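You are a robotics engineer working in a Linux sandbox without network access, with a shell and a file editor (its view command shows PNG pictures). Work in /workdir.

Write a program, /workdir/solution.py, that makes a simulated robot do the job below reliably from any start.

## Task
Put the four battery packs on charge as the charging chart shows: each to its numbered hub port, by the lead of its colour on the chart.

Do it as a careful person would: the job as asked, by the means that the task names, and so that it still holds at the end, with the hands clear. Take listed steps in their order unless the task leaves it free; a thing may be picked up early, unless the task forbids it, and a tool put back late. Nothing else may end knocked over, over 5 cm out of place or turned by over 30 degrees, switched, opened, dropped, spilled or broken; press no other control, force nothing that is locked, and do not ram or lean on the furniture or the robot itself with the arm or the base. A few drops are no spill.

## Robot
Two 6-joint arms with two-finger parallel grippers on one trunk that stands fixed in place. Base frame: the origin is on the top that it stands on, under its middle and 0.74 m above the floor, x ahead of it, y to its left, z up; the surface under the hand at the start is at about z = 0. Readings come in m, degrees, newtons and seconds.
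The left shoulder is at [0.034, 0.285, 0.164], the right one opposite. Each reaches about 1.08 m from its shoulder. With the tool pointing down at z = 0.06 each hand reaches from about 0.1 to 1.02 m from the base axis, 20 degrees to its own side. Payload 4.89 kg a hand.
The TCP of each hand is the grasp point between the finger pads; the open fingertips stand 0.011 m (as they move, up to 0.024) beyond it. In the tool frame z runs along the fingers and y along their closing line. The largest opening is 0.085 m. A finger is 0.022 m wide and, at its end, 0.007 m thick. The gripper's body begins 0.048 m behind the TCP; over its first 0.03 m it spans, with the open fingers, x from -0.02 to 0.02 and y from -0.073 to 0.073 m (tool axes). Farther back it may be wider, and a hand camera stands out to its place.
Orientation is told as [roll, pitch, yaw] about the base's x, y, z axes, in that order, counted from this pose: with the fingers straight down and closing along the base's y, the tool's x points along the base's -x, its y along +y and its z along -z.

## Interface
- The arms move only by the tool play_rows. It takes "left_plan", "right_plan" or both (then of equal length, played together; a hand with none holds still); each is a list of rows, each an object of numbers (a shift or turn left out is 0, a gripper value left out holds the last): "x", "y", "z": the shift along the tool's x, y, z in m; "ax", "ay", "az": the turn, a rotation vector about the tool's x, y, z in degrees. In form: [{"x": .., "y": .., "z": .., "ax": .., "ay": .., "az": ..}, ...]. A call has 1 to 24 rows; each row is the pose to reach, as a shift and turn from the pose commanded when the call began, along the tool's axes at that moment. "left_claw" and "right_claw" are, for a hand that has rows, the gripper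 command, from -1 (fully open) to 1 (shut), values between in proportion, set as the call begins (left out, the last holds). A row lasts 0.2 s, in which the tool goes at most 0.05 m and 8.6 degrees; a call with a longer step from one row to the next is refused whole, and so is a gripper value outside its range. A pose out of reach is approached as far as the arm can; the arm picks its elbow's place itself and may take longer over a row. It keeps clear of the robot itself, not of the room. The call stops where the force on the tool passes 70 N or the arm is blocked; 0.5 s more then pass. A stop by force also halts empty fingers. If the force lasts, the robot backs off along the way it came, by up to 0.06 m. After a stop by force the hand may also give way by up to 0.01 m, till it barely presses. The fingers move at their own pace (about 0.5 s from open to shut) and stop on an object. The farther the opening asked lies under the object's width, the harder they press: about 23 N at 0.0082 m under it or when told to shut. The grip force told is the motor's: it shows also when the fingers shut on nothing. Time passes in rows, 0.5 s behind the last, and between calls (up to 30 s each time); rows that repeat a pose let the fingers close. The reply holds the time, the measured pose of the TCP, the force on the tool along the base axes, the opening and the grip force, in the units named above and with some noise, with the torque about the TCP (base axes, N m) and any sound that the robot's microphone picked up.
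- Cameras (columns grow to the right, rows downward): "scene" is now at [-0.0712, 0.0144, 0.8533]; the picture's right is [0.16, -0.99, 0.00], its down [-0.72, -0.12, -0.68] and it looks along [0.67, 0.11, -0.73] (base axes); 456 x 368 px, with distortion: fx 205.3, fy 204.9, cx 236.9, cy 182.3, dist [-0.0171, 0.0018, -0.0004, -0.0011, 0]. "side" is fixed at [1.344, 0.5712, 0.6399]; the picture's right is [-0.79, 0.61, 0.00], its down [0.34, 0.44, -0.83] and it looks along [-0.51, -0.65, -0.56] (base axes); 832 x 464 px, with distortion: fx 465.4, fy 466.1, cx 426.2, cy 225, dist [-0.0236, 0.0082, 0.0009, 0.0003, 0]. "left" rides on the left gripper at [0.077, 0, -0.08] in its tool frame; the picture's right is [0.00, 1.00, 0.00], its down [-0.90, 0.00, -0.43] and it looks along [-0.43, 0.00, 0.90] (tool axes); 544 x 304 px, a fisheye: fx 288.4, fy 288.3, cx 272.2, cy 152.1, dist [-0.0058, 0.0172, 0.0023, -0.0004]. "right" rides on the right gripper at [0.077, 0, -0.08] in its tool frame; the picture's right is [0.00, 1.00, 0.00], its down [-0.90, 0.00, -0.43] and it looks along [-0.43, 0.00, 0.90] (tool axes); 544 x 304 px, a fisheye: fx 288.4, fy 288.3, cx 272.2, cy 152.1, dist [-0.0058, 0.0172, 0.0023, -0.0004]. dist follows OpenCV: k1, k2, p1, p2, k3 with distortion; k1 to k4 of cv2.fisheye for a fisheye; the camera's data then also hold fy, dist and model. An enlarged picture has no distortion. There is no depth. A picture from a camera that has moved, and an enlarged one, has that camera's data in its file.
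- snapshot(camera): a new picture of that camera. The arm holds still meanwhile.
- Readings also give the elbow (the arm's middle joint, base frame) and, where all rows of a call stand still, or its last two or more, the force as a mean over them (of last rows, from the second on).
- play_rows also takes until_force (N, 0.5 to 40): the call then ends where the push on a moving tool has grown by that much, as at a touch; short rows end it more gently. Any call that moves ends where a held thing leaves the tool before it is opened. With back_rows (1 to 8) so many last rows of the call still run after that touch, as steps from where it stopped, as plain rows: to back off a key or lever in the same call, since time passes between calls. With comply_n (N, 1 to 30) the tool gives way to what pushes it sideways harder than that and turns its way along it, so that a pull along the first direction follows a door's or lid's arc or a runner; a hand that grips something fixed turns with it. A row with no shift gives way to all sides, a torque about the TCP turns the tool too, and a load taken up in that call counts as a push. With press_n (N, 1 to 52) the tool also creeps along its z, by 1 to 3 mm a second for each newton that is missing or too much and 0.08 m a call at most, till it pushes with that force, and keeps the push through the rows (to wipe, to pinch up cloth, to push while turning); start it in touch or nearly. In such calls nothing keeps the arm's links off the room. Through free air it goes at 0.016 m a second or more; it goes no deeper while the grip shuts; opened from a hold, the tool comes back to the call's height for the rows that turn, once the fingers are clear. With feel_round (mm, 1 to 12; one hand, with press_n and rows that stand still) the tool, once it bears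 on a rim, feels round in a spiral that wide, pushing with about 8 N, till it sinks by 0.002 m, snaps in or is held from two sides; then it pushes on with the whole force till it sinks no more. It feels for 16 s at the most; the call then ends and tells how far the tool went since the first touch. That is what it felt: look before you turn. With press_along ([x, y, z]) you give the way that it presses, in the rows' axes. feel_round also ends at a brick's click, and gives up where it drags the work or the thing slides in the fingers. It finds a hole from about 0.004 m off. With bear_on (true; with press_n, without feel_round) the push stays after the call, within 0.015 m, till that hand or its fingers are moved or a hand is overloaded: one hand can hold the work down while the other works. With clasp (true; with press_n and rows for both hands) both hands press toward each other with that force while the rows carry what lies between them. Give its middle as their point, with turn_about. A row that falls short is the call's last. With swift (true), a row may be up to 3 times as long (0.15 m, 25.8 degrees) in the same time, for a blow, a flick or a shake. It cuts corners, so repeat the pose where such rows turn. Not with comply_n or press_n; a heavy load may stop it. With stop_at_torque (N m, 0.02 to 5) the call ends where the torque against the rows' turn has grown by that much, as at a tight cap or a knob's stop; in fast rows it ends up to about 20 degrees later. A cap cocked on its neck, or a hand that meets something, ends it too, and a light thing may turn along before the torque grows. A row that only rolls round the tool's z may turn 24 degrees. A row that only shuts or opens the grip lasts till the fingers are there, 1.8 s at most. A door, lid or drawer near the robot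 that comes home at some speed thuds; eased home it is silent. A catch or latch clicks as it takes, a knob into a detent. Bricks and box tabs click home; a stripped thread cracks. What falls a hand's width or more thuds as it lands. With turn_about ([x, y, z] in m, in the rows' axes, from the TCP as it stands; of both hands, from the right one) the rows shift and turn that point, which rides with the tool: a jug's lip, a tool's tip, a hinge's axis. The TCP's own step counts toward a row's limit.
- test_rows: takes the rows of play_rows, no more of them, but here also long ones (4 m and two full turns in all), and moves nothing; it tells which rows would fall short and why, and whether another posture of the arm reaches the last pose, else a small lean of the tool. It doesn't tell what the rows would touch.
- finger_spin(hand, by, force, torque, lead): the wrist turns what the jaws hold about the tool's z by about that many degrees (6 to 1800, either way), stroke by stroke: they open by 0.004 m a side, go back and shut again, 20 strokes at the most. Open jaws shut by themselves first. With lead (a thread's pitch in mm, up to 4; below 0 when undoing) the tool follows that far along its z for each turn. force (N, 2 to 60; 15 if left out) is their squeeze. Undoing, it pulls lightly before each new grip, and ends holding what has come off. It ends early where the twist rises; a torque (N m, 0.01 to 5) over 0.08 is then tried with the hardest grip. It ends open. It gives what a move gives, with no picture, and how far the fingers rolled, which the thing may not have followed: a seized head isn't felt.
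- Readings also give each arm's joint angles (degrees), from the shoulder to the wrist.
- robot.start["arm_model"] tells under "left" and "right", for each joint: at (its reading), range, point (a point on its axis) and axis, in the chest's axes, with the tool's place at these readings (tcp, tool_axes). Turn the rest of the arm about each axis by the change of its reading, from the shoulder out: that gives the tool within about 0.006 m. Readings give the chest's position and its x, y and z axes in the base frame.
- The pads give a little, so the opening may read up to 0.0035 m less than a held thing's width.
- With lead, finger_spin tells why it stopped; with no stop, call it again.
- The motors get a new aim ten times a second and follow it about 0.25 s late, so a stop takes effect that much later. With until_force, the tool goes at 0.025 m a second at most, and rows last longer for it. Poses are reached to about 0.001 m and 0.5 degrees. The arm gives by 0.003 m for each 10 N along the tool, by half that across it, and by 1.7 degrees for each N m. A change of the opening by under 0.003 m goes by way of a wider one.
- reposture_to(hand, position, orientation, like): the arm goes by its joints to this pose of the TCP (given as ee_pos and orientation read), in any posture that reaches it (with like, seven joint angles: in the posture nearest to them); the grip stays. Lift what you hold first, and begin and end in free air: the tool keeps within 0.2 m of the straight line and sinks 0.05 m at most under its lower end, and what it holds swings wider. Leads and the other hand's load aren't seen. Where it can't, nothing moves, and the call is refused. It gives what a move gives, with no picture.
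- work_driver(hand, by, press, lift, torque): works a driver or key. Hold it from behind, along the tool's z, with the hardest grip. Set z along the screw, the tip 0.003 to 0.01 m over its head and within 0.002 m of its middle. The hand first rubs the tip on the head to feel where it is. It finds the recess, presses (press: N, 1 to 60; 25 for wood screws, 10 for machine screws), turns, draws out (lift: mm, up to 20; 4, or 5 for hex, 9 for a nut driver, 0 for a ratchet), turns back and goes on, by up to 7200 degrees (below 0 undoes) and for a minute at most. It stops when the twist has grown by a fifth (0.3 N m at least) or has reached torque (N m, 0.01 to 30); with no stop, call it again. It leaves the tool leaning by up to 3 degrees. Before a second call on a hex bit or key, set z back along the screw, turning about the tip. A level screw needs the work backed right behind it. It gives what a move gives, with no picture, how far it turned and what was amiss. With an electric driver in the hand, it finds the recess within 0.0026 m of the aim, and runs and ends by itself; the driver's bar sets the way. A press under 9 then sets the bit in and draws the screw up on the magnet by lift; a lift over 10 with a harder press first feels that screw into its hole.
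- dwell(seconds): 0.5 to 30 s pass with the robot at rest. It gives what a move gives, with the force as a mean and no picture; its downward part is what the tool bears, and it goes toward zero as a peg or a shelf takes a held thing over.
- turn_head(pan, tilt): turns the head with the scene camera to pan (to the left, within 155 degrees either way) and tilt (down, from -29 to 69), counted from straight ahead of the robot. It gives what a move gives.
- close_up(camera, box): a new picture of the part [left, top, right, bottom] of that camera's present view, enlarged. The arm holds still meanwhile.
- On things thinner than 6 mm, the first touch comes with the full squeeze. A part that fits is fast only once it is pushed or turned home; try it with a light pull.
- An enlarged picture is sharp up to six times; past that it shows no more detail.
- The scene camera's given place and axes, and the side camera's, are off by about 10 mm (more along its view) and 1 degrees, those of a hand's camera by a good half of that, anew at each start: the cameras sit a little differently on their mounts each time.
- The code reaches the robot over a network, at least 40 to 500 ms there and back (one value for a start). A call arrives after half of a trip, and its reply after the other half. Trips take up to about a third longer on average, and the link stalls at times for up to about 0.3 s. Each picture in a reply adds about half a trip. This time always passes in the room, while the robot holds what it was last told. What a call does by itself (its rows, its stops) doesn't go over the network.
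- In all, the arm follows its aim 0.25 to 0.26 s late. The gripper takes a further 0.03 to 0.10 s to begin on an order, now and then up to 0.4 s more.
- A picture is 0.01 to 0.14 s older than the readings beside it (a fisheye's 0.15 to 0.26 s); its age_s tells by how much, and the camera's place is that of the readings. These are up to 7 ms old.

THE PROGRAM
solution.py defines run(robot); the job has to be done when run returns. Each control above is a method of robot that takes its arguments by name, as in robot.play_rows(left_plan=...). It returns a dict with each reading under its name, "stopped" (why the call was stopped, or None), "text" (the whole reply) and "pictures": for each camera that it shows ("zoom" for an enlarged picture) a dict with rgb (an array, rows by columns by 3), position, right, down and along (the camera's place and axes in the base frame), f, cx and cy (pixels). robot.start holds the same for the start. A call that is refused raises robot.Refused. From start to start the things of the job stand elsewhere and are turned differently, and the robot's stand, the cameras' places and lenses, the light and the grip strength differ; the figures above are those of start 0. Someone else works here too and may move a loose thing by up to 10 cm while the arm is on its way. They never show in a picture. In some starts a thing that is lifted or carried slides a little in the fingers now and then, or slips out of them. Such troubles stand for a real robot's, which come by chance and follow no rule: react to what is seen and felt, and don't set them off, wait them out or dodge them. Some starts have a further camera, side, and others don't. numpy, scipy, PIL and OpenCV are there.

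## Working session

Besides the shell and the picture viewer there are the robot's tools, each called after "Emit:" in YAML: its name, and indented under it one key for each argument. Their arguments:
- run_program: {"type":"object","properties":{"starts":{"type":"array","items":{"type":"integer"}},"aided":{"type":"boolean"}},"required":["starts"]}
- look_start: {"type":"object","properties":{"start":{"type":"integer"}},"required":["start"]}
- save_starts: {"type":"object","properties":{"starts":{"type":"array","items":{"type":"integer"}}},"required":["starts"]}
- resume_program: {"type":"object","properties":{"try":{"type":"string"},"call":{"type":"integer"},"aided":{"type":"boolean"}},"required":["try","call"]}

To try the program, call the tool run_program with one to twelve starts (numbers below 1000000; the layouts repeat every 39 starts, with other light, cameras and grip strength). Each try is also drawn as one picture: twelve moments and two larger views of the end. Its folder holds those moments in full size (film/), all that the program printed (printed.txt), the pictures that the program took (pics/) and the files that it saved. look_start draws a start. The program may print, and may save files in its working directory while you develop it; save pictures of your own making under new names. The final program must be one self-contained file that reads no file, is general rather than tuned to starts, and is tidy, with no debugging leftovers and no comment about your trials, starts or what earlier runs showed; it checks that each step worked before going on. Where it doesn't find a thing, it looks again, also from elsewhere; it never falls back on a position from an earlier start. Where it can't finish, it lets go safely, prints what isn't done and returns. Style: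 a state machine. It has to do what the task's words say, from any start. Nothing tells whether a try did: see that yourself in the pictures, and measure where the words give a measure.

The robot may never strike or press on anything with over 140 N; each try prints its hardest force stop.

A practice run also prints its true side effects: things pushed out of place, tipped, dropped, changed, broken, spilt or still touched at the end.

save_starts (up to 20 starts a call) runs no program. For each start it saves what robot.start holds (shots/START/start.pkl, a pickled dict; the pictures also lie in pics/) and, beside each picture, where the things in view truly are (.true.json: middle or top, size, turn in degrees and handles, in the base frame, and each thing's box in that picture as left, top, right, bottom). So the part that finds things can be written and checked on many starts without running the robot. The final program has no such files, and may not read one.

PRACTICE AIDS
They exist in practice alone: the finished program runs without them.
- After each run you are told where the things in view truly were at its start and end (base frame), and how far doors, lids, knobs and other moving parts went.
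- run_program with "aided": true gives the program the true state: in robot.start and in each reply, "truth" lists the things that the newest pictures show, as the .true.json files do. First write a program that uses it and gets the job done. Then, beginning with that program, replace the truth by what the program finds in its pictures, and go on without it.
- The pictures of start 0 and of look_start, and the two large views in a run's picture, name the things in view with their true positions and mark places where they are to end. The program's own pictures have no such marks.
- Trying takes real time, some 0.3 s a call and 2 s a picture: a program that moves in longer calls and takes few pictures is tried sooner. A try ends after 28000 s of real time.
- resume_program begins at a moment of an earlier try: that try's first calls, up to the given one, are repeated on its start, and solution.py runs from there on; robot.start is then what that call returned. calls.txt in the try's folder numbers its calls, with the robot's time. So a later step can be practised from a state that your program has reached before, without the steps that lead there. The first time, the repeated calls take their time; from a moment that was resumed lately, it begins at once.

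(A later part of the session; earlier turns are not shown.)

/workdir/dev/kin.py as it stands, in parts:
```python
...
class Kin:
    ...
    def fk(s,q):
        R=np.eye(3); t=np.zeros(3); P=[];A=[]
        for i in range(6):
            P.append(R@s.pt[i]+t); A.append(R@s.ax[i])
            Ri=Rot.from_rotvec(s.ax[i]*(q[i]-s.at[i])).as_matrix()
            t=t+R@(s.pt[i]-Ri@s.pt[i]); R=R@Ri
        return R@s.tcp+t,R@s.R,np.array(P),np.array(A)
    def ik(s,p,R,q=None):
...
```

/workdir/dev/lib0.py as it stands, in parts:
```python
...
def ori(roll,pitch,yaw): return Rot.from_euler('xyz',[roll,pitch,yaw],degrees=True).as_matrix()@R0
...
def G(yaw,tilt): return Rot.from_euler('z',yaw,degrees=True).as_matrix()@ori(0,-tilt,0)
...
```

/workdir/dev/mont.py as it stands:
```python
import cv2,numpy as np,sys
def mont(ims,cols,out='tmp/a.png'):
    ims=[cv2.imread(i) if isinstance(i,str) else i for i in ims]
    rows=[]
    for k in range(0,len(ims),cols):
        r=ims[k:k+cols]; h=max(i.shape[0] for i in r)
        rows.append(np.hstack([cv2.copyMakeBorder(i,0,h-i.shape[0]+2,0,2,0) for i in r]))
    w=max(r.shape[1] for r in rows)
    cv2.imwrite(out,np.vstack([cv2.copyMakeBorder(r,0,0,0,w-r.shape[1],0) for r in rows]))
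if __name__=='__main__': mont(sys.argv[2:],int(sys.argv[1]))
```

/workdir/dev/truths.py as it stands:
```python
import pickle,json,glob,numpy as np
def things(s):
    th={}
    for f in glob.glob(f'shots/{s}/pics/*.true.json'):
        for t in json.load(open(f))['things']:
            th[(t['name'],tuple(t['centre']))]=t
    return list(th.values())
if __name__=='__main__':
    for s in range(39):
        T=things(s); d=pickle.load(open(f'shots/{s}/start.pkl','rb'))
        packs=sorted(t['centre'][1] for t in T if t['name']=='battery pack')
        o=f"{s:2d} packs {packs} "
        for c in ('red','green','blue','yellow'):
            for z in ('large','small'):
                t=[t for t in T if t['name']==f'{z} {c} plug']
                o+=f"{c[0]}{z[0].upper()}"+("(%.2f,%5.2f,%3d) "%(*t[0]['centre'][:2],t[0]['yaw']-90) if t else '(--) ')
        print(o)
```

View /workdir/tmp/sides12.png

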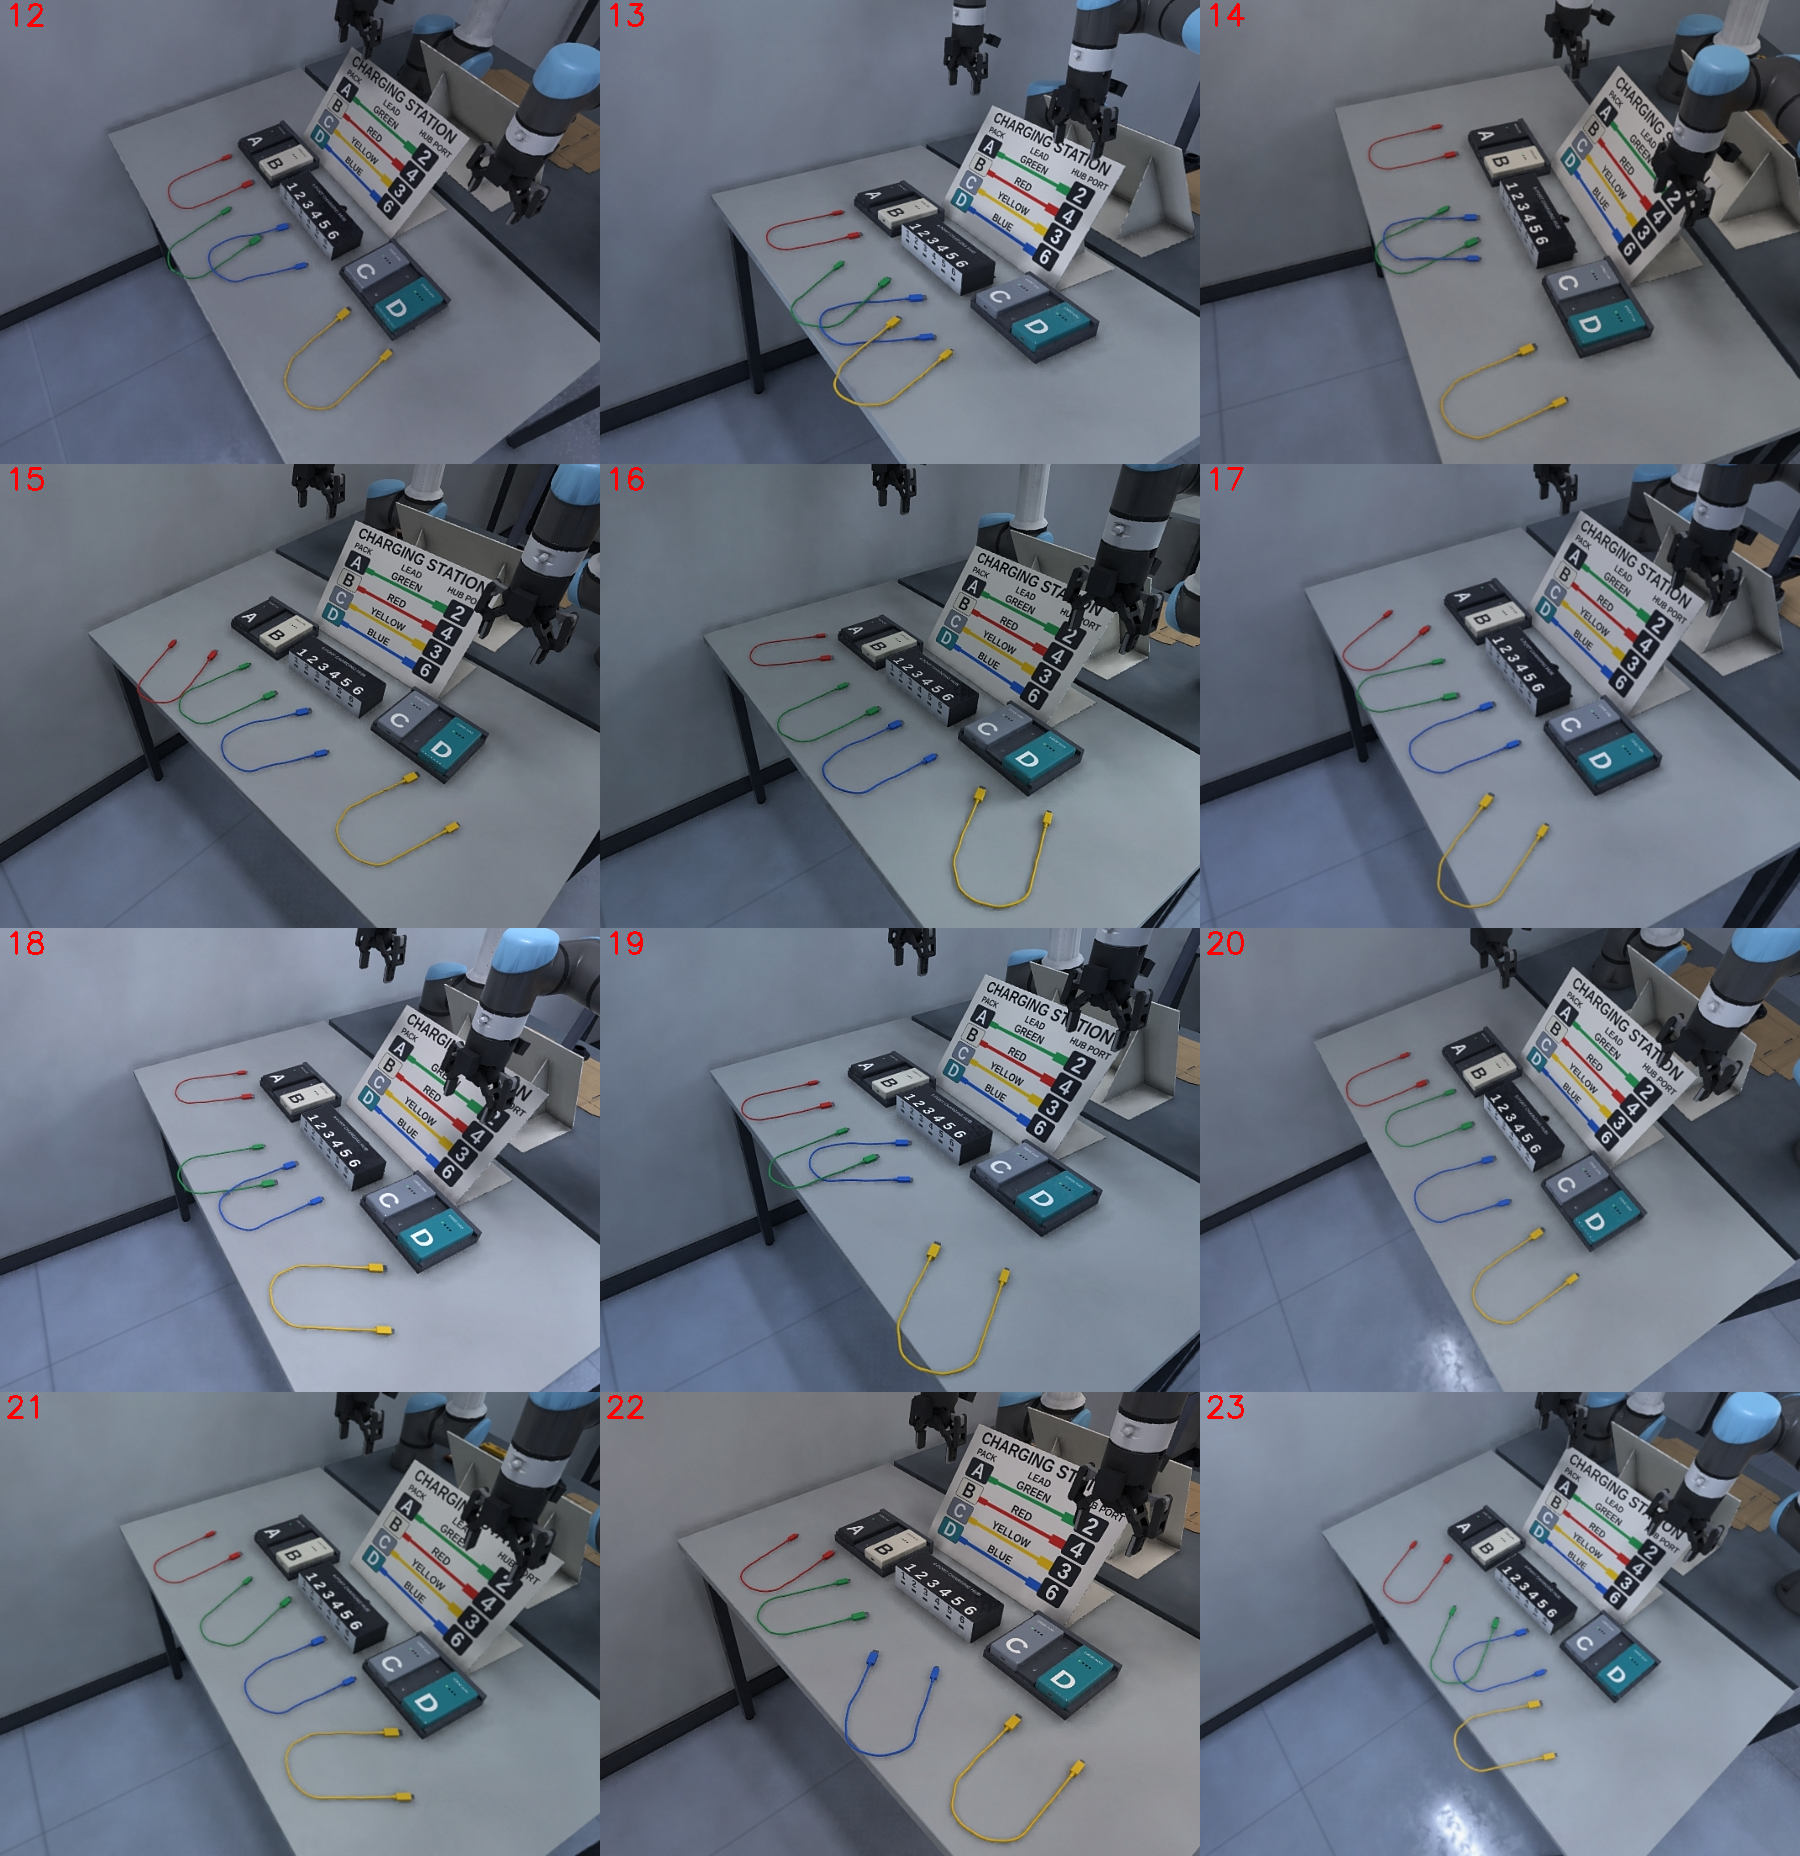

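```bash
cd /workdir && python3 dev/mont.py 3 runs/008_start0/x_{a,b,c,d,e,s0,s1}.png runs/008_start0/x_t1.png; cat runs/008_start0/printed.txt | cut -c1-300; cat tmp/t.py; python3 -c "
import pickle
d=pickle.load(open('shots/0/start.pkl','rb'))
import pprint; pprint.pprint(d['arm_model'],width=200)"
```

```text
look [0.2506, -0.0802, 0.4687] [0.1, 19.9, 0.0] F [-0.1, -0.6, -0.5] [-0.02, 0.0, 0.0] 0.0852 None []
[33.3, -6.5, 0.0, 75.7, 52.5, 79.1, 31.7]
above [0.2846, -0.0512, 0.351] [30.3, -0.1, 89.8] F [0.2, 0.3, -0.6] [-0.01, 0.0, 0.02] 0.0852 None []
[31.4, 0.9, 0.0, 86.8, 61.3, 74.7, -62.1]
at [0.2256, -0.0476, 0.2489] [30.1, 0.0, 90.4] F [-0.3, -0.2, -0.3] [-0.02, 0.03, 0.02] 0.0852 None []
claw [0.2259, -0.0475, 0.2491] [29.9, -0.1, 90.4] F [0.5, 0.6, -0.4] [0.0, 0.01, -0.04] 0.0255 None []
claw [0.2259, -0.0475, 0.249] [29.9, -0.1, 90.4] F [0.5, -0.8, -0.2] [0.0, 0.0, -0.01] 0.0127 None []
claw [0.2263, -0.0473, 0.2489] [30.0, 0.0, 90.3] F [-1.0, -0.8, 0.5] [-0.01, 0.01, -0.05] 0.0027 None []
slide [0.2269, -0.0189, 0.2502] [29.9, 0.1, 90.4] F [1.9, -0.4, 0.2] [-0.06, -0.03, 0.05] 0.0027 None []
slide [0.2274, 0.0099, 0.25] [29.9, 0.0, 90.4] F [0.5, -0.2, -0.4] [-0.04, -0.04, 0.07] 0.0027 None []
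slide [0.2272, 0.0403, 0.2494] [29.9, 0.0, 90.5] F [1.7, -1.0, -0.1] [-0.08, -0.02, 0.08] 0.0027 None []
slide [0.2302, 0.0683, 0.2534] [29.9, 0.9, 90.2] F [3.2, -10.1, 4.7] [-0.35, 0.01, -0.07] 0.0033 None ['the left upper arm leant on something, up to 14 N']
back [0.2281, -0.05, 0.2497] [30.0, 0.1, 90.2] F [0.3, 0.7, -2.6] [0.16, -0.13, -0.01] 0.0029 None ['the left upper arm leant on something, up to 8 N']
open [0.2279, -0.0499, 0.2498] [29.9, 0.1, 90.3] F [-0.9, -0.1, -0.2] [0.0, -0.01, -0.01] 0.0425 None []
import sys; sys.path.insert(0,'dev')
from cal import *
M={h:np.load(f'tmp/m_{h}.npy') for h in('left','right')}
ims=[]; a=np.radians(30); dn=np.array([np.sin(a),0,-np.cos(a)]); y=np.radians(2); R=Rot.from_euler('z',y).as_matrix()
for h in('right','left'):
    p=fix(P(h+'0'),M[h]); foot=np.array([0.471,-0.021,0])+R@[0.0965,0,0]
    im,_=warp(p,foot-R@dn*0.15,R@[0,1,0],R@dn,0.5,0.36,0.001)
    for i in range(0,500,50): cv2.line(im,(i,0),(i,10),(0,0,255)); cv2.putText(im,str(i-250),(i-8,22),0,0.4,(0,0,255))
    for i in range(30,360,50): cv2.line(im,(0,i),(10,i),(0,0,255)); cv2.putText(im,str(330-i),(12,i+4),0,0.4,(0,0,255))
    ims.append(im)
    f=im.astype('f4')+1; B,G,Rr=f[...,0],f[...,1],f[...,2]
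    for n,s in dict(red=(Rr-np.maximum(G,B))/Rr,green=(G-np.maximum(Rr,B))/G,blue=(B-np.maximum(Rr,G))/B,yellow=(np.minimum(Rr,G)-B)/np.maximum(Rr,G)).items():
        k,l,st,_=cv2.connectedComponentsWithStats((s>0.3).astype('u1')); i=1+np.argmax(st[1:,4]); print(h,n,st[i,0]-250,st[i,0]+st[i,2]-250,330-st[i,1]-st[i,3]/2,st[i,3],np.median(s[l==i]))
p=fix(P('a','008_start0','right'),M['right'])
im,_=warp(p,(0.2,-0.05,0.262),(0,1,0),(1,0,0),0.6,0.36,0.001); ims.append(im)
mont(ims,3)
{'left': {'at': [11.01, 1.43, 0.0, 92.36, 93.79, 89.99, 11.02],
          'axis': [[0.0, 0.0, -1.0], [0.191, 0.9816, 0.0], [0.0, 0.0, 0.0], [0.191, 0.9816, 0.0], [-0.191, -0.9816, 0.0], [0.9816, -0.191, 0.0001], [0.0, 0.0003, 1.0]],
          'point': [[0.06, 0.42, 0.0], [0.0336, 0.2845, 0.0], [0.0336, 0.2845, 0.0], [0.0691, 0.4111, 0.4249], [0.453, 0.3364, 0.399], [0.4287, 0.2117, 0.399], [0.5269, 0.1926, 0.299]],
          'range': [[-170.0, 170.0], [-95.0, 112.0], [0.0, 0.0], [2.0, 164.0], [-66.0, 273.0], [-170.0, 170.0], [-175.0, 175.0]],
          'slides': [False, False, False, False, False, False, False],
          'tcp': [0.5269, 0.1926, 0.157],
          'tool_axes': [[-1.0, -0.0001, 0.0], [-0.0001, 1.0, -0.0003], [0.0, -0.0003, -1.0]]},
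 'right': {'at': [2.21, -7.22, 0.0, 93.57, 86.34, 90.0, 2.21],
           'axis': [[0.0, 0.0, 1.0], [-0.0386, 0.9993, 0.0], [0.0, 0.0, 0.0], [-0.0386, 0.9993, 0.0], [0.0386, -0.9993, 0.0], [-0.9993, -0.0386, 0.0001], [-0.0001, 0.0001, -1.0]],
           'point': [[0.06, -0.42, 0.0], [0.0547, -0.2821, 0.0], [0.0547, -0.2821, 0.0], [0.0063, -0.4151, 0.4217], [0.3973, -0.4, 0.4466], [0.3924, -0.2731, 0.4466], [0.4923, -0.2692, 0.3466]],
           'range': [[-170.0, 170.0], [-95.0, 112.0], [0.0, 0.0], [2.0, 164.0], [-66.0, 273.0], [-170.0, 170.0], [-175.0, 175.0]],
           'slides': [False, False, False, False, False, False, False],
           'tcp': [0.4922, -0.2692, 0.2045],
           'tool_axes': [[-1.0, 0.0, 0.0001], [0.0, 1.0, 0.0001], [-0.0001, 0.0001, -1.0]]}}
```

View /workdir/tmp/a.png

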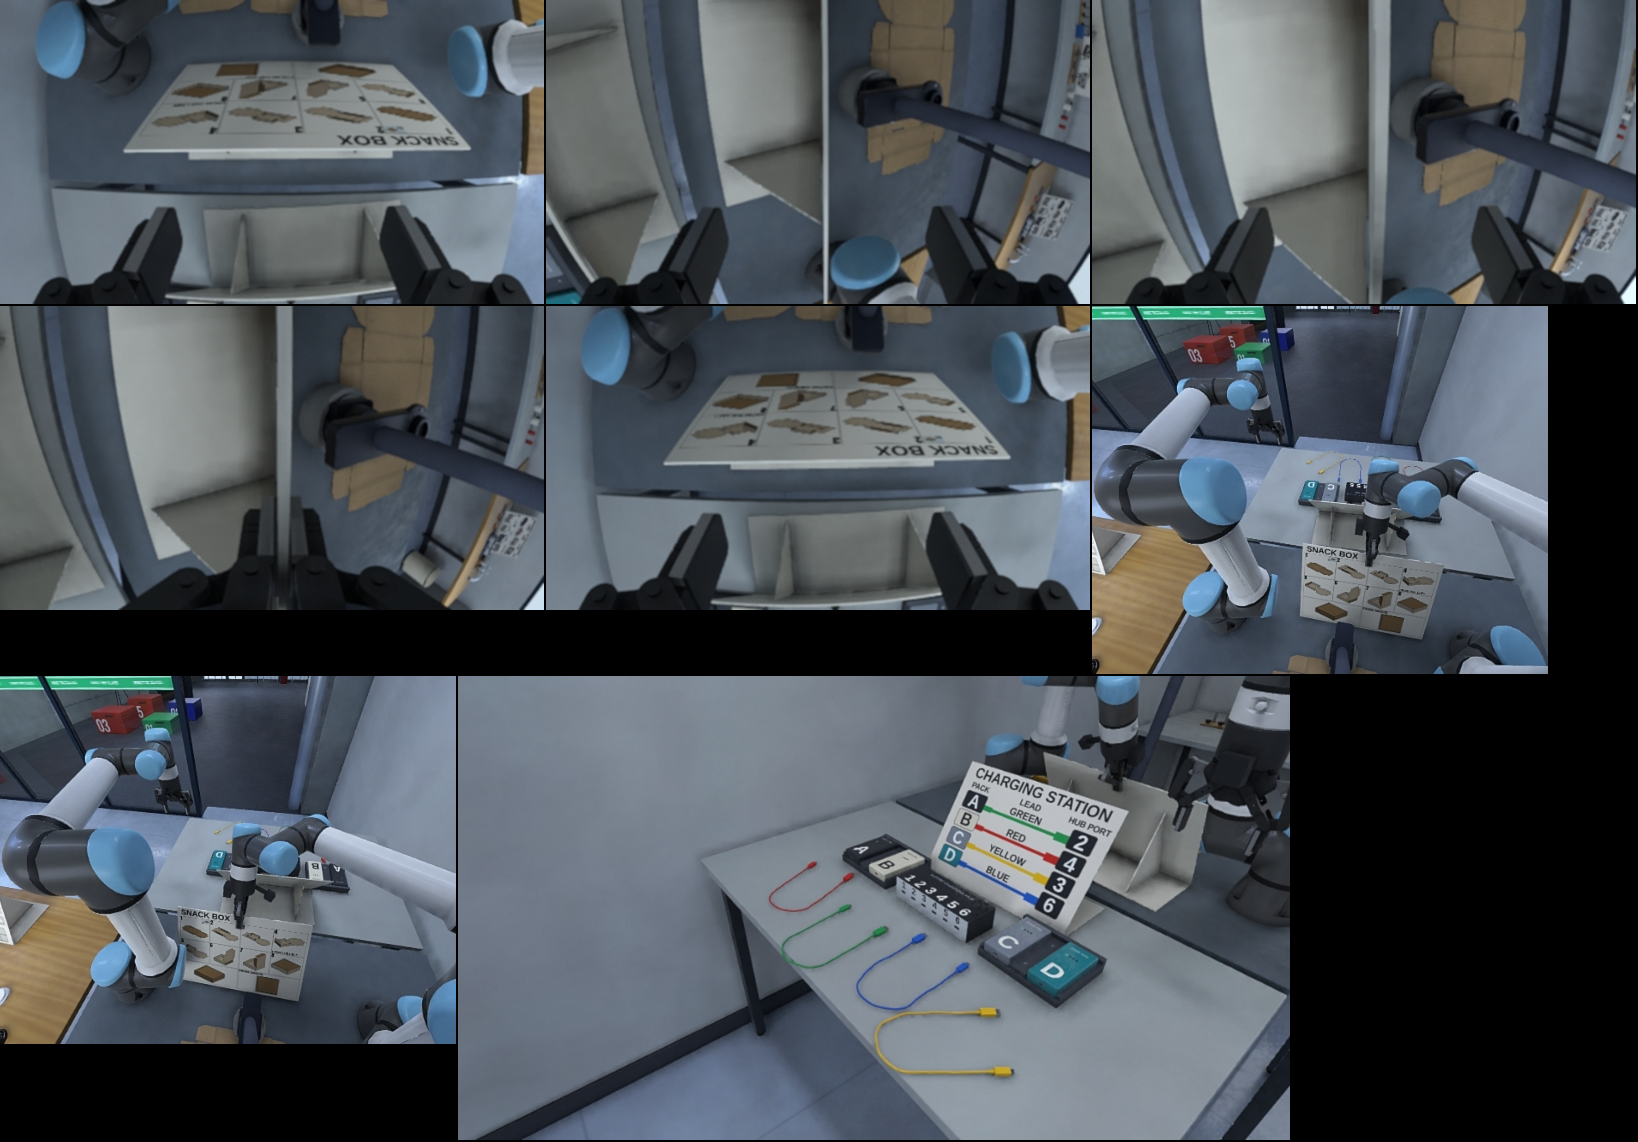

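```bash
cd /workdir && cat > tmp/reach.py <<'E'
import sys; sys.path.insert(0,'dev')
from kin import *; from lib0 import G
from truths import things
np.set_printoptions(precision=3,suppress=True,linewidth=200)
d=pickle.load(open('shots/0/start.pkl','rb'))
K={h:Kin(d['arm_model'][h],np.array(d['chest position'])) for h in('left','right')}
def links(h,p,R):
    k=K[h]; q0=k.at.copy(); q0[1]=0.7;q0[2]=1.0
    q,e=k.ik(np.array(p),R,q0)
    _,_,P,A=k.fk(q)
    if e>1e-3: return None
    sh=P[1]; el=P[2]; ax=A[1]
    top=el+ax*((sh-el)@ax)
    w=P[3]
    return [(sh,top,0.052),(top,el,0.058),(el,w,0.042)],np.degrees(q)
def clear(L,c,half=0.21):
    e=np.array(c)+np.linspace(-half,half,43)[:,None]*[0,1,0]
    m=9
    for a,b,r in L:
        t=np.clip((e-a)@(b-a)/((b-a)@(b-a)),0,1)
        m=min(m,np.linalg.norm(e-a-t[:,None]*(b-a),axis=1).min()-r)
    return m
if __name__=='__main__':
  import collections
  cnt=collections.Counter(); rows=[]
  for s in range(39):
    T=things(s); packs=[t['centre'][1] for t in T if t['name']=='battery pack']
    hy=min((-0.1,-0.05,0,0.05),key=lambda y:sum(min(abs(p-y-o) for o in(-.31,-.2,.2,.31)) for p in packs))
    ch=[t for t in T if 'chart' in t['name']][0]['centre']
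    ctop=(ch[0]+0.0965-0.1525,ch[1],0.262)
    for t in T:
        if 'plug' not in t['name']: continue
        col=t['name'].split()[1]; yaw=t['yaw']-90
        g=np.array(t['centre'])+0.006*np.array([np.cos(np.radians(yaw)),np.sin(np.radians(yaw)),0])
        hs=['right'] if col in('red','green') else ['left']
        if 'large' in t['name']: hs=['right','left']
        o={}
        for tilt in (10,20,30,40):
          for h in hs:
            R=G(yaw,tilt); p=g-R[:,2]*0.022
            L=links(h,p,R)
            sg=1 if h=='right' else -1
            for name,(dx,dy) in dict(home=(0,0),x4=(.04,0),x8=(.08,0),y8=(0,.08),x4y11=(.04,.11)).items():
                v=-1 if L is None else min(clear(L[0],(0.235+dx,hy+dy*sg,0.262)),clear(L[0],ctop))
                o[tilt,name]=max(o.get((tilt,name),-1),v)
        for k,v in o.items(): cnt[k]+=v<0.008
        rows.append((s,t['name'],t['centre'],yaw,o))
  for tilt in (10,20,30,40): print(tilt,{n:cnt[tilt,n] for n in('home','x4','x8','y8','x4y11')})
  for tilt in (10,20,30,40): print(tilt,{n:len({r[0] for r in rows if r[4][tilt,n]<0.008}) for n in('home','x4','x8','y8','x4y11')})
  pickle.dump(rows,open('tmp/reach.pkl','wb'))
  for r in rows:
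      if r[4][20,'x4y11']<0.008 or r[4][20,'x8']<0.008: print(r[:4],[round(r[4][t,n],3) for n in('x8','x4y11') for t in(10,20,30,40)])
E
time python3 tmp/reach.py
```

```text
Traceback (most recent call last):
  File "/workdir/tmp/reach.py", line 29, in <module>
    ch=[t for t in T if 'chart' in t['name']][0]['centre']
       ~~~~~~~~~~~~~~~~~~~~~~~~~~~~~~~~~~~~~~^^^
IndexError: list index out of range

real	0m10.793s
user	0m6.803s
sys	0m0.228s
```

```bash
cd /workdir && sed -i "s/ch=\[t for t in T if 'chart' in t\['name'\]\]\[0\]\['centre'\]/ch=([t['centre'] for t in T if 'chart' in t['name']]+[(0.47,hy,0)])[0]/" tmp/reach.py && time python3 tmp/reach.py
```

```text
10 {'home': np.int64(114), 'x4': np.int64(43), 'x8': np.int64(19), 'y8': np.int64(20), 'x4y11': np.int64(4)}
20 {'home': np.int64(78), 'x4': np.int64(20), 'x8': np.int64(5), 'y8': np.int64(5), 'x4y11': np.int64(0)}
30 {'home': np.int64(68), 'x4': np.int64(14), 'x8': np.int64(3), 'y8': np.int64(4), 'x4y11': np.int64(0)}
40 {'home': np.int64(85), 'x4': np.int64(18), 'x8': np.int64(2), 'y8': np.int64(4), 'x4y11': np.int64(0)}
10 {'home': 38, 'x4': 26, 'x8': 14, 'y8': 14, 'x4y11': 4}
20 {'home': 37, 'x4': 16, 'x8': 4, 'y8': 3, 'x4y11': 0}
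30 {'home': 34, 'x4': 11, 'x8': 3, 'y8': 3, 'x4y11': 0}
40 {'home': 36, 'x4': 14, 'x8': 2, 'y8': 2, 'x4y11': 0}
(9, 'large red plug', [0.969, -0.292, 0.005], -40.0) [np.float64(-0.035), np.float64(-0.026), np.float64(-0.017), np.float64(-0.017), np.float64(-0.011), np.float64(0.016), np.float64(0.029), np.float64(0.027)]
(22, 'large blue plug', [0.91, -0.018, 0.005], 34.0) [np.float64(-0.048), np.float64(-0.008), np.float64(0.008), np.float64(0.008), np.float64(-0.022), np.float64(0.021), np.float64(0.033), np.float64(0.037)]
(24, 'large red plug', [0.959, -0.304, 0.005], -34.0) [np.float64(-0.025), np.float64(-0.011), np.float64(-0.004), np.float64(-0.006), np.float64(0.01), np.float64(0.035), np.float64(0.045), np.float64(0.043)]
(24, 'large blue plug', [0.882, 0.038, 0.005], 32.0) [np.float64(-0.006), np.float64(0.007), np.float64(0.016), np.float64(0.017), np.float64(0.015), np.float64(0.04), np.float64(0.049), np.float64(0.044)]
(38, 'large blue plug', [0.899, -0.016, 0.005], 30.0) [np.float64(-0.033), np.float64(0.002), np.float64(0.016), np.float64(0.016), np.float64(-0.003), np.float64(0.023), np.float64(0.034), np.float64(0.037)]
real	0m44.316s
user	0m36.733s
sys	0m0.263s
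```

```bash
cd /workdir && cat > tmp/t.py <<'E'
import sys; sys.path.insert(0,'dev')
from lib0 import *
for s in range(0,39,2):
    d=pickle.load(open(f'shots/{s}/start.pkl','rb'))
    for h in ('left','right'):
        p=d['pictures'][h]; R=ori(*d[h+'_orientation'])
        print(s,h,R.T@(p['position']-np.array(d[h+'_ee_pos'])),R.T@p['along'],R.T@p['right'],p['rgb'].shape,p['f'],p['cx'],p['cy'],p.get('model'),d[h+'_ee_pos'],d[h+'_orientation'],d['chest position'], d['arm_model'][h]['point'][0])
print(p.keys(), d.keys())
E
python3 tmp/t.py
```

```text
0 left [ 0.0758 -0.0002 -0.0799] [-0.4327  0.0008  0.9015] [ 0.0009  1.     -0.0004] (304, 544, 3) 288.4 272.2 152.1 fisheye [0.527, 0.1924, 0.321] [0.0, 0.0, 0.0] [0.0, -0.0001, 0.164] [0.06, 0.42, 0.0]
0 right [ 0.0766  0.0007 -0.0799] [-0.4325  0.0011  0.9017] [ 0.0008  1.     -0.0008] (304, 544, 3) 288.4 272.2 152.1 fisheye [0.4923, -0.2692, 0.3685] [0.0, 0.0, 0.0] [0.0, -0.0001, 0.164] [0.06, -0.42, 0.0]
2 left [ 0.0777 -0.0009 -0.0798] [-0.4297 -0.0014  0.903 ] [-0.0008  1.      0.0012] (304, 544, 3) 288.4 272.2 152.1 fisheye [0.5254, 0.1972, 0.3332] [0.0, 0.0, 0.0] [0.0001, 0.0001, 0.164] [0.06, 0.42, 0.0]
2 right [ 0.0761 -0.0004 -0.08  ] [-0.4298 -0.001   0.903 ] [-0.0002  1.      0.001 ] (304, 544, 3) 288.4 272.2 152.1 fisheye [0.5858, -0.3072, 0.2673] [0.0, 0.0, 0.0] [0.0001, 0.0001, 0.164] [0.06, -0.42, 0.0]
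4 left [ 0.0769  0.0011 -0.08  ] [-0.4306 -0.001   0.9025] [-0.0014  1.      0.0005] (304, 544, 3) 288.4 272.2 152.1 fisheye [0.56, 0.2439, 0.2878] [0.0, 0.0, 0.0] [-0.0, 0.0001, 0.164] [0.06, 0.42, 0.0]
4 right [ 0.0778 -0.0001 -0.08  ] [-0.4309 -0.0008  0.9023] [-0.0016  1.      0.0001] (304, 544, 3) 288.4 272.2 152.1 fisheye [0.5493, -0.2775, 0.3697] [0.0, 0.0, 0.0] [-0.0, 0.0001, 0.164] [0.06, -0.42, 0.0]
6 left [ 0.078  -0.0013 -0.0799] [-0.4308  0.0014  0.9024] [-0.0002  1.     -0.0015] (304, 544, 3) 288.4 272.2 152.1 fisheye [0.531, 0.1812, 0.2653] [-0.1, 0.0, 0.0] [0.0002, -0.0, 0.1639] [0.06, 0.42, 0.0]
6 right [ 0.0762 -0.0007 -0.0801] [-0.4299  0.0004  0.9029] [-0.0009  1.     -0.0009] (304, 544, 3) 288.4 272.2 152.1 fisheye [0.5949, -0.3266, 0.3019] [0.0, 0.0, 0.0] [0.0002, -0.0, 0.1639] [0.06, -0.42, 0.0]
8 left [ 0.0764 -0.0006 -0.0798] [-0.4302  0.0003  0.9028] [ 0.0001  1.     -0.0004] (304, 544, 3) 288.4 272.2 152.1 fisheye [0.5379, 0.1596, 0.3196] [0.0, 0.0, 0.0] [0.0001, -0.0001, 0.1638] [0.06, 0.42, 0.0]
8 right [ 0.0767  0.0004 -0.0798] [-0.43    0.0002  0.9028] [ 0.0001  1.     -0.0003] (304, 544, 3) 288.4 272.2 152.1 fisheye [0.5016, -0.2511, 0.3074] [0.0, 0.0, 0.0] [0.0001, -0.0001, 0.1638] [0.06, -0.42, 0.0]
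10 left [ 0.0775  0.0011 -0.0799] [-0.4306  0.0001  0.9026] [-0.0009  1.     -0.0006] (304, 544, 3) 288.4 272.2 152.1 fisheye [0.616, 0.2713, 0.3459] [0.0, 0.0, 0.0] [0.0002, -0.0001, 0.164] [0.06, 0.42, 0.0]
10 right [ 0.0777 -0.0006 -0.0797] [-0.4309  0.0003  0.9024] [-0.0007  1.     -0.0007] (304, 544, 3) 288.4 272.2 152.1 fisheye [0.5776, -0.304, 0.3253] [0.0, 0.0, 0.0] [0.0002, -0.0001, 0.164] [0.06, -0.42, 0.0]
12 left [ 0.0759  0.0002 -0.08  ] [-0.4308  0.0007  0.9025] [ 0.0004  1.     -0.0007] (304, 544, 3) 288.4 272.2 152.1 fisheye [0.5243, 0.1999, 0.2791] [0.0, 0.0, 0.0] [0.0001, 0.0, 0.1641] [0.06, 0.42, 0.0]
12 right [ 0.0773  0.0008 -0.0798] [-0.4309  0.0007  0.9025] [-0.0002  1.     -0.0009] (304, 544, 3) 288.4 272.2 152.1 fisheye [0.4741, -0.3003, 0.3234] [0.0, 0.0, 0.0] [0.0001, 0.0, 0.1641] [0.06, -0.42, 0.0]
14 left [ 0.0761 -0.0005 -0.0798] [-0.4306 -0.0006  0.9025] [-0.0004  1.      0.0005] (304, 544, 3) 288.4 272.2 152.1 fisheye [0.5563, 0.2203, 0.2964] [0.0, 0.0, 0.0] [-0.0, 0.0001, 0.1642] [0.06, 0.42, 0.0]
14 right [ 0.0766  0.0007 -0.0796] [-0.4303 -0.0004  0.9026] [-0.0003  1.      0.0003] (304, 544, 3) 288.4 272.2 152.1 fisheye [0.5585, -0.2327, 0.3054] [0.0, 0.0, 0.0] [-0.0, 0.0001, 0.1642] [0.06, -0.42, 0.0]
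16 left [ 0.0762  0.0006 -0.08  ] [-0.4292  0.0002  0.9032] [-0.0015  1.     -0.0009] (304, 544, 3) 288.4 272.2 152.1 fisheye [0.6282, 0.3357, 0.3075] [0.0, 0.0, 0.0] [0.0001, 0.0001, 0.164] [0.06, 0.42, 0.0]
16 right [ 0.0745  0.0006 -0.0734] [-0.4289  0.0005  0.9034] [-0.0018  1.     -0.0014] (304, 544, 3) 288.4 272.2 152.1 fisheye [0.5954, -0.2811, 0.3701] [0.0, 0.0, 0.0] [0.0001, 0.0001, 0.164] [0.06, -0.42, 0.0]
18 left [ 0.0764 -0.001  -0.0796] [-0.4304  0.0004  0.9026] [-0.0007  1.     -0.0008] (304, 544, 3) 288.4 272.2 152.1 fisheye [0.5735, 0.1638, 0.2666] [0.0, 0.0, 0.0] [-0.0, -0.0001, 0.164] [0.06, 0.42, 0.0]
18 right [ 0.0764  0.0002 -0.0801] [-0.4308  0.0009  0.9024] [-0.0009  1.     -0.0015] (304, 544, 3) 288.4 272.2 152.1 fisheye [0.5165, -0.2192, 0.366] [0.0, 0.0, 0.0] [-0.0, -0.0001, 0.164] [0.06, -0.42, 0.0]
20 left [ 0.0781  0.0005 -0.0786] [-0.4294 -0.001   0.9031] [-0.0012  1.      0.0004] (304, 544, 3) 288.4 272.2 152.1 fisheye [0.531, 0.1819, 0.355] [0.0, 0.0, 0.0] [0.0, -0.0001, 0.164] [0.06, 0.42, 0.0]
20 right [ 0.077  -0.0009 -0.0799] [-0.4294 -0.0009  0.9031] [-0.0013  1.      0.0004] (304, 544, 3) 288.4 272.2 152.1 fisheye [0.6207, -0.304, 0.297] [0.0, 0.0, 0.0] [0.0, -0.0001, 0.164] [0.06, -0.42, 0.0]
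22 left [ 0.0765  0.0014 -0.0798] [-0.4291 -0.001   0.9032] [0.0014 1.     0.0017] (304, 544, 3) 288.4 272.2 152.1 fisheye [0.6286, 0.2144, 0.2942] [0.0, 0.0, 0.0] [-0.0001, -0.0002, 0.1641] [0.06, 0.42, 0.0]
22 right [ 0.0778  0.0002 -0.0799] [-0.4293 -0.0006  0.9032] [0.0018 1.     0.0016] (304, 544, 3) 288.4 272.2 152.1 fisheye [0.5834, -0.22, 0.2637] [0.0, 0.0, 0.0] [-0.0001, -0.0002, 0.1641] [0.06, -0.42, 0.0]
24 left [ 0.0759 -0.0005 -0.08  ] [-0.43    0.      0.9029] [-0.0008  1.     -0.0004] (304, 544, 3) 288.4 272.2 152.1 fisheye [0.5177, 0.2158, 0.3048] [0.0, 0.0, 0.0] [0.0001, 0.0001, 0.1639] [0.06, 0.42, 0.0]
24 right [ 0.077   0.0006 -0.0801] [-0.4299  0.0004  0.9028] [-0.0012  1.     -0.0009] (304, 544, 3) 288.4 272.2 152.1 fisheye [0.4807, -0.2896, 0.2977] [0.0, 0.0, 0.0] [0.0001, 0.0001, 0.1639] [0.06, -0.42, 0.0]
26 left [ 0.0779  0.0004 -0.08  ] [-0.4297  0.0008  0.9029] [-0.0001  1.     -0.001 ] (304, 544, 3) 288.4 272.2 152.1 fisheye [0.5425, 0.143, 0.2778] [0.0, 0.0, 0.0] [0.0001, -0.0002, 0.1642] [0.06, 0.42, 0.0]
26 right [ 0.0773 -0.0008 -0.0799] [-0.4301  0.0017  0.9027] [-0.0004  1.     -0.0021] (304, 544, 3) 288.4 272.2 152.1 fisheye [0.4848, -0.2826, 0.321] [0.0, 0.0, 0.0] [0.0001, -0.0002, 0.1642] [0.06, -0.42, 0.0]
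28 left [ 0.0759 -0.0001 -0.0799] [-0.4301  0.0006  0.9027] [ 0.0003  1.     -0.0005] (304, 544, 3) 288.4 272.2 152.1 fisheye [0.6448, 0.197, 0.2777] [0.0, 0.0, 0.0] [-0.0, 0.0, 0.1641] [0.06, 0.42, 0.0]
28 right [ 0.0771  0.0006 -0.0798] [-0.4301  0.001   0.9028] [-0.0002  1.     -0.0012] (304, 544, 3) 288.4 272.2 152.1 fisheye [0.495, -0.2638, 0.2953] [0.0, 0.0, 0.0] [-0.0, 0.0, 0.1641] [0.06, -0.42, 0.0]
30 left [ 0.078   0.001  -0.0798] [-0.4309  0.0002  0.9024] [-0.0004  1.     -0.0005] (304, 544, 3) 288.4 272.2 152.1 fisheye [0.5427, 0.143, 0.3337] [0.0, 0.0, 0.0] [-0.0, -0.0, 0.1639] [0.06, 0.42, 0.0]
30 right [ 0.0774 -0.0003 -0.08  ] [-0.4304 -0.0001  0.9026] [-0.0008  1.     -0.0003] (304, 544, 3) 288.4 272.2 152.1 fisheye [0.6275, -0.3309, 0.3167] [0.0, 0.0, 0.0] [-0.0, -0.0, 0.1639] [0.06, -0.42, 0.0]
32 left [ 0.0783 -0.0003 -0.0795] [-0.4295  0.0001  0.9031] [-0.0004  1.     -0.0003] (304, 544, 3) 288.4 272.2 152.1 fisheye [0.5348, 0.1696, 0.2962] [0.0, 0.0, 0.0] [-0.0001, -0.0, 0.164] [0.06, 0.42, 0.0]
32 right [ 0.0771 -0.0005 -0.0795] [-0.4298  0.      0.9029] [0.0001 1.     0.    ] (304, 544, 3) 288.4 272.2 152.1 fisheye [0.4994, -0.2553, 0.2728] [0.0, 0.0, 0.0] [-0.0001, -0.0, 0.164] [0.06, -0.42, 0.0]
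34 left [ 0.0762  0.0004 -0.0797] [-0.4308  0.0004  0.9024] [-0.0005  1.     -0.0006] (304, 544, 3) 288.4 272.2 152.1 fisheye [0.5168, 0.2183, 0.3104] [0.0, 0.0, 0.0] [-0.0001, -0.0, 0.1638] [0.06, 0.42, 0.0]
34 right [ 0.0755  0.0006 -0.0764] [-0.4308  0.0004  0.9024] [-0.0006  1.     -0.0007] (304, 544, 3) 288.4 272.2 152.1 fisheye [0.5236, -0.2018, 0.3666] [0.0, 0.0, 0.0] [-0.0001, -0.0, 0.1638] [0.06, -0.42, 0.0]
36 left [ 0.077  -0.001  -0.0797] [-0.4315  0.0006  0.9021] [ 0.0013  1.     -0.0001] (304, 544, 3) 288.4 272.2 152.1 fisheye [0.5193, 0.2128, 0.3562] [0.0, 0.0, 0.0] [-0.0001, -0.0, 0.1639] [0.06, 0.42, 0.0]
36 right [ 0.0763  0.0003 -0.0799] [-0.431   0.0006  0.9024] [ 0.0012  1.     -0.0001] (304, 544, 3) 288.4 272.2 152.1 fisheye [0.5725, -0.2788, 0.3316] [0.0, 0.0, 0.0] [-0.0001, -0.0, 0.1639] [0.06, -0.42, 0.0]
38 left [ 0.0764 -0.0011 -0.0798] [-0.4309  0.0006  0.9024] [ 0.0002  1.     -0.0006] (304, 544, 3) 288.4 272.2 152.1 fisheye [0.5423, 0.1438, 0.3165] [0.0, 0.0, 0.0] [0.0001, 0.0002, 0.1642] [0.06, 0.42, 0.0]
38 right [ 0.076   0.0005 -0.0797] [-0.4305  0.0006  0.9025] [ 0.      1.     -0.0007] (304, 544, 3) 288.4 272.2 152.1 fisheye [0.6376, -0.3188, 0.3039] [0.0, 0.0, 0.0] [0.0001, 0.0002, 0.1642] [0.06, -0.42, 0.0]
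dict_keys(['position', 'right', 'down', 'along', 'f', 'cx', 'cy', 'fy', 'dist', 'model', 'age_s', 'rgb']) dict_keys(['stopped', 'text', 'time_s', 'left_ee_pos', 'left_orientation', 'left_wrist_force', 'left_ft_torque', 'left_finger_gap', 'left_finger_force', 'left_joint angles', 'left_elbow', 'right_ee_pos', 'right_orientation', 'right_wrist_force', 'right_ft_torque', 'right_finger_gap', 'right_finger_force', 'right_joint angles', 'right_elbow', 'chest position', 'chest axes', 'head pan, tilt', 'pictures', 'arm_model'])
```

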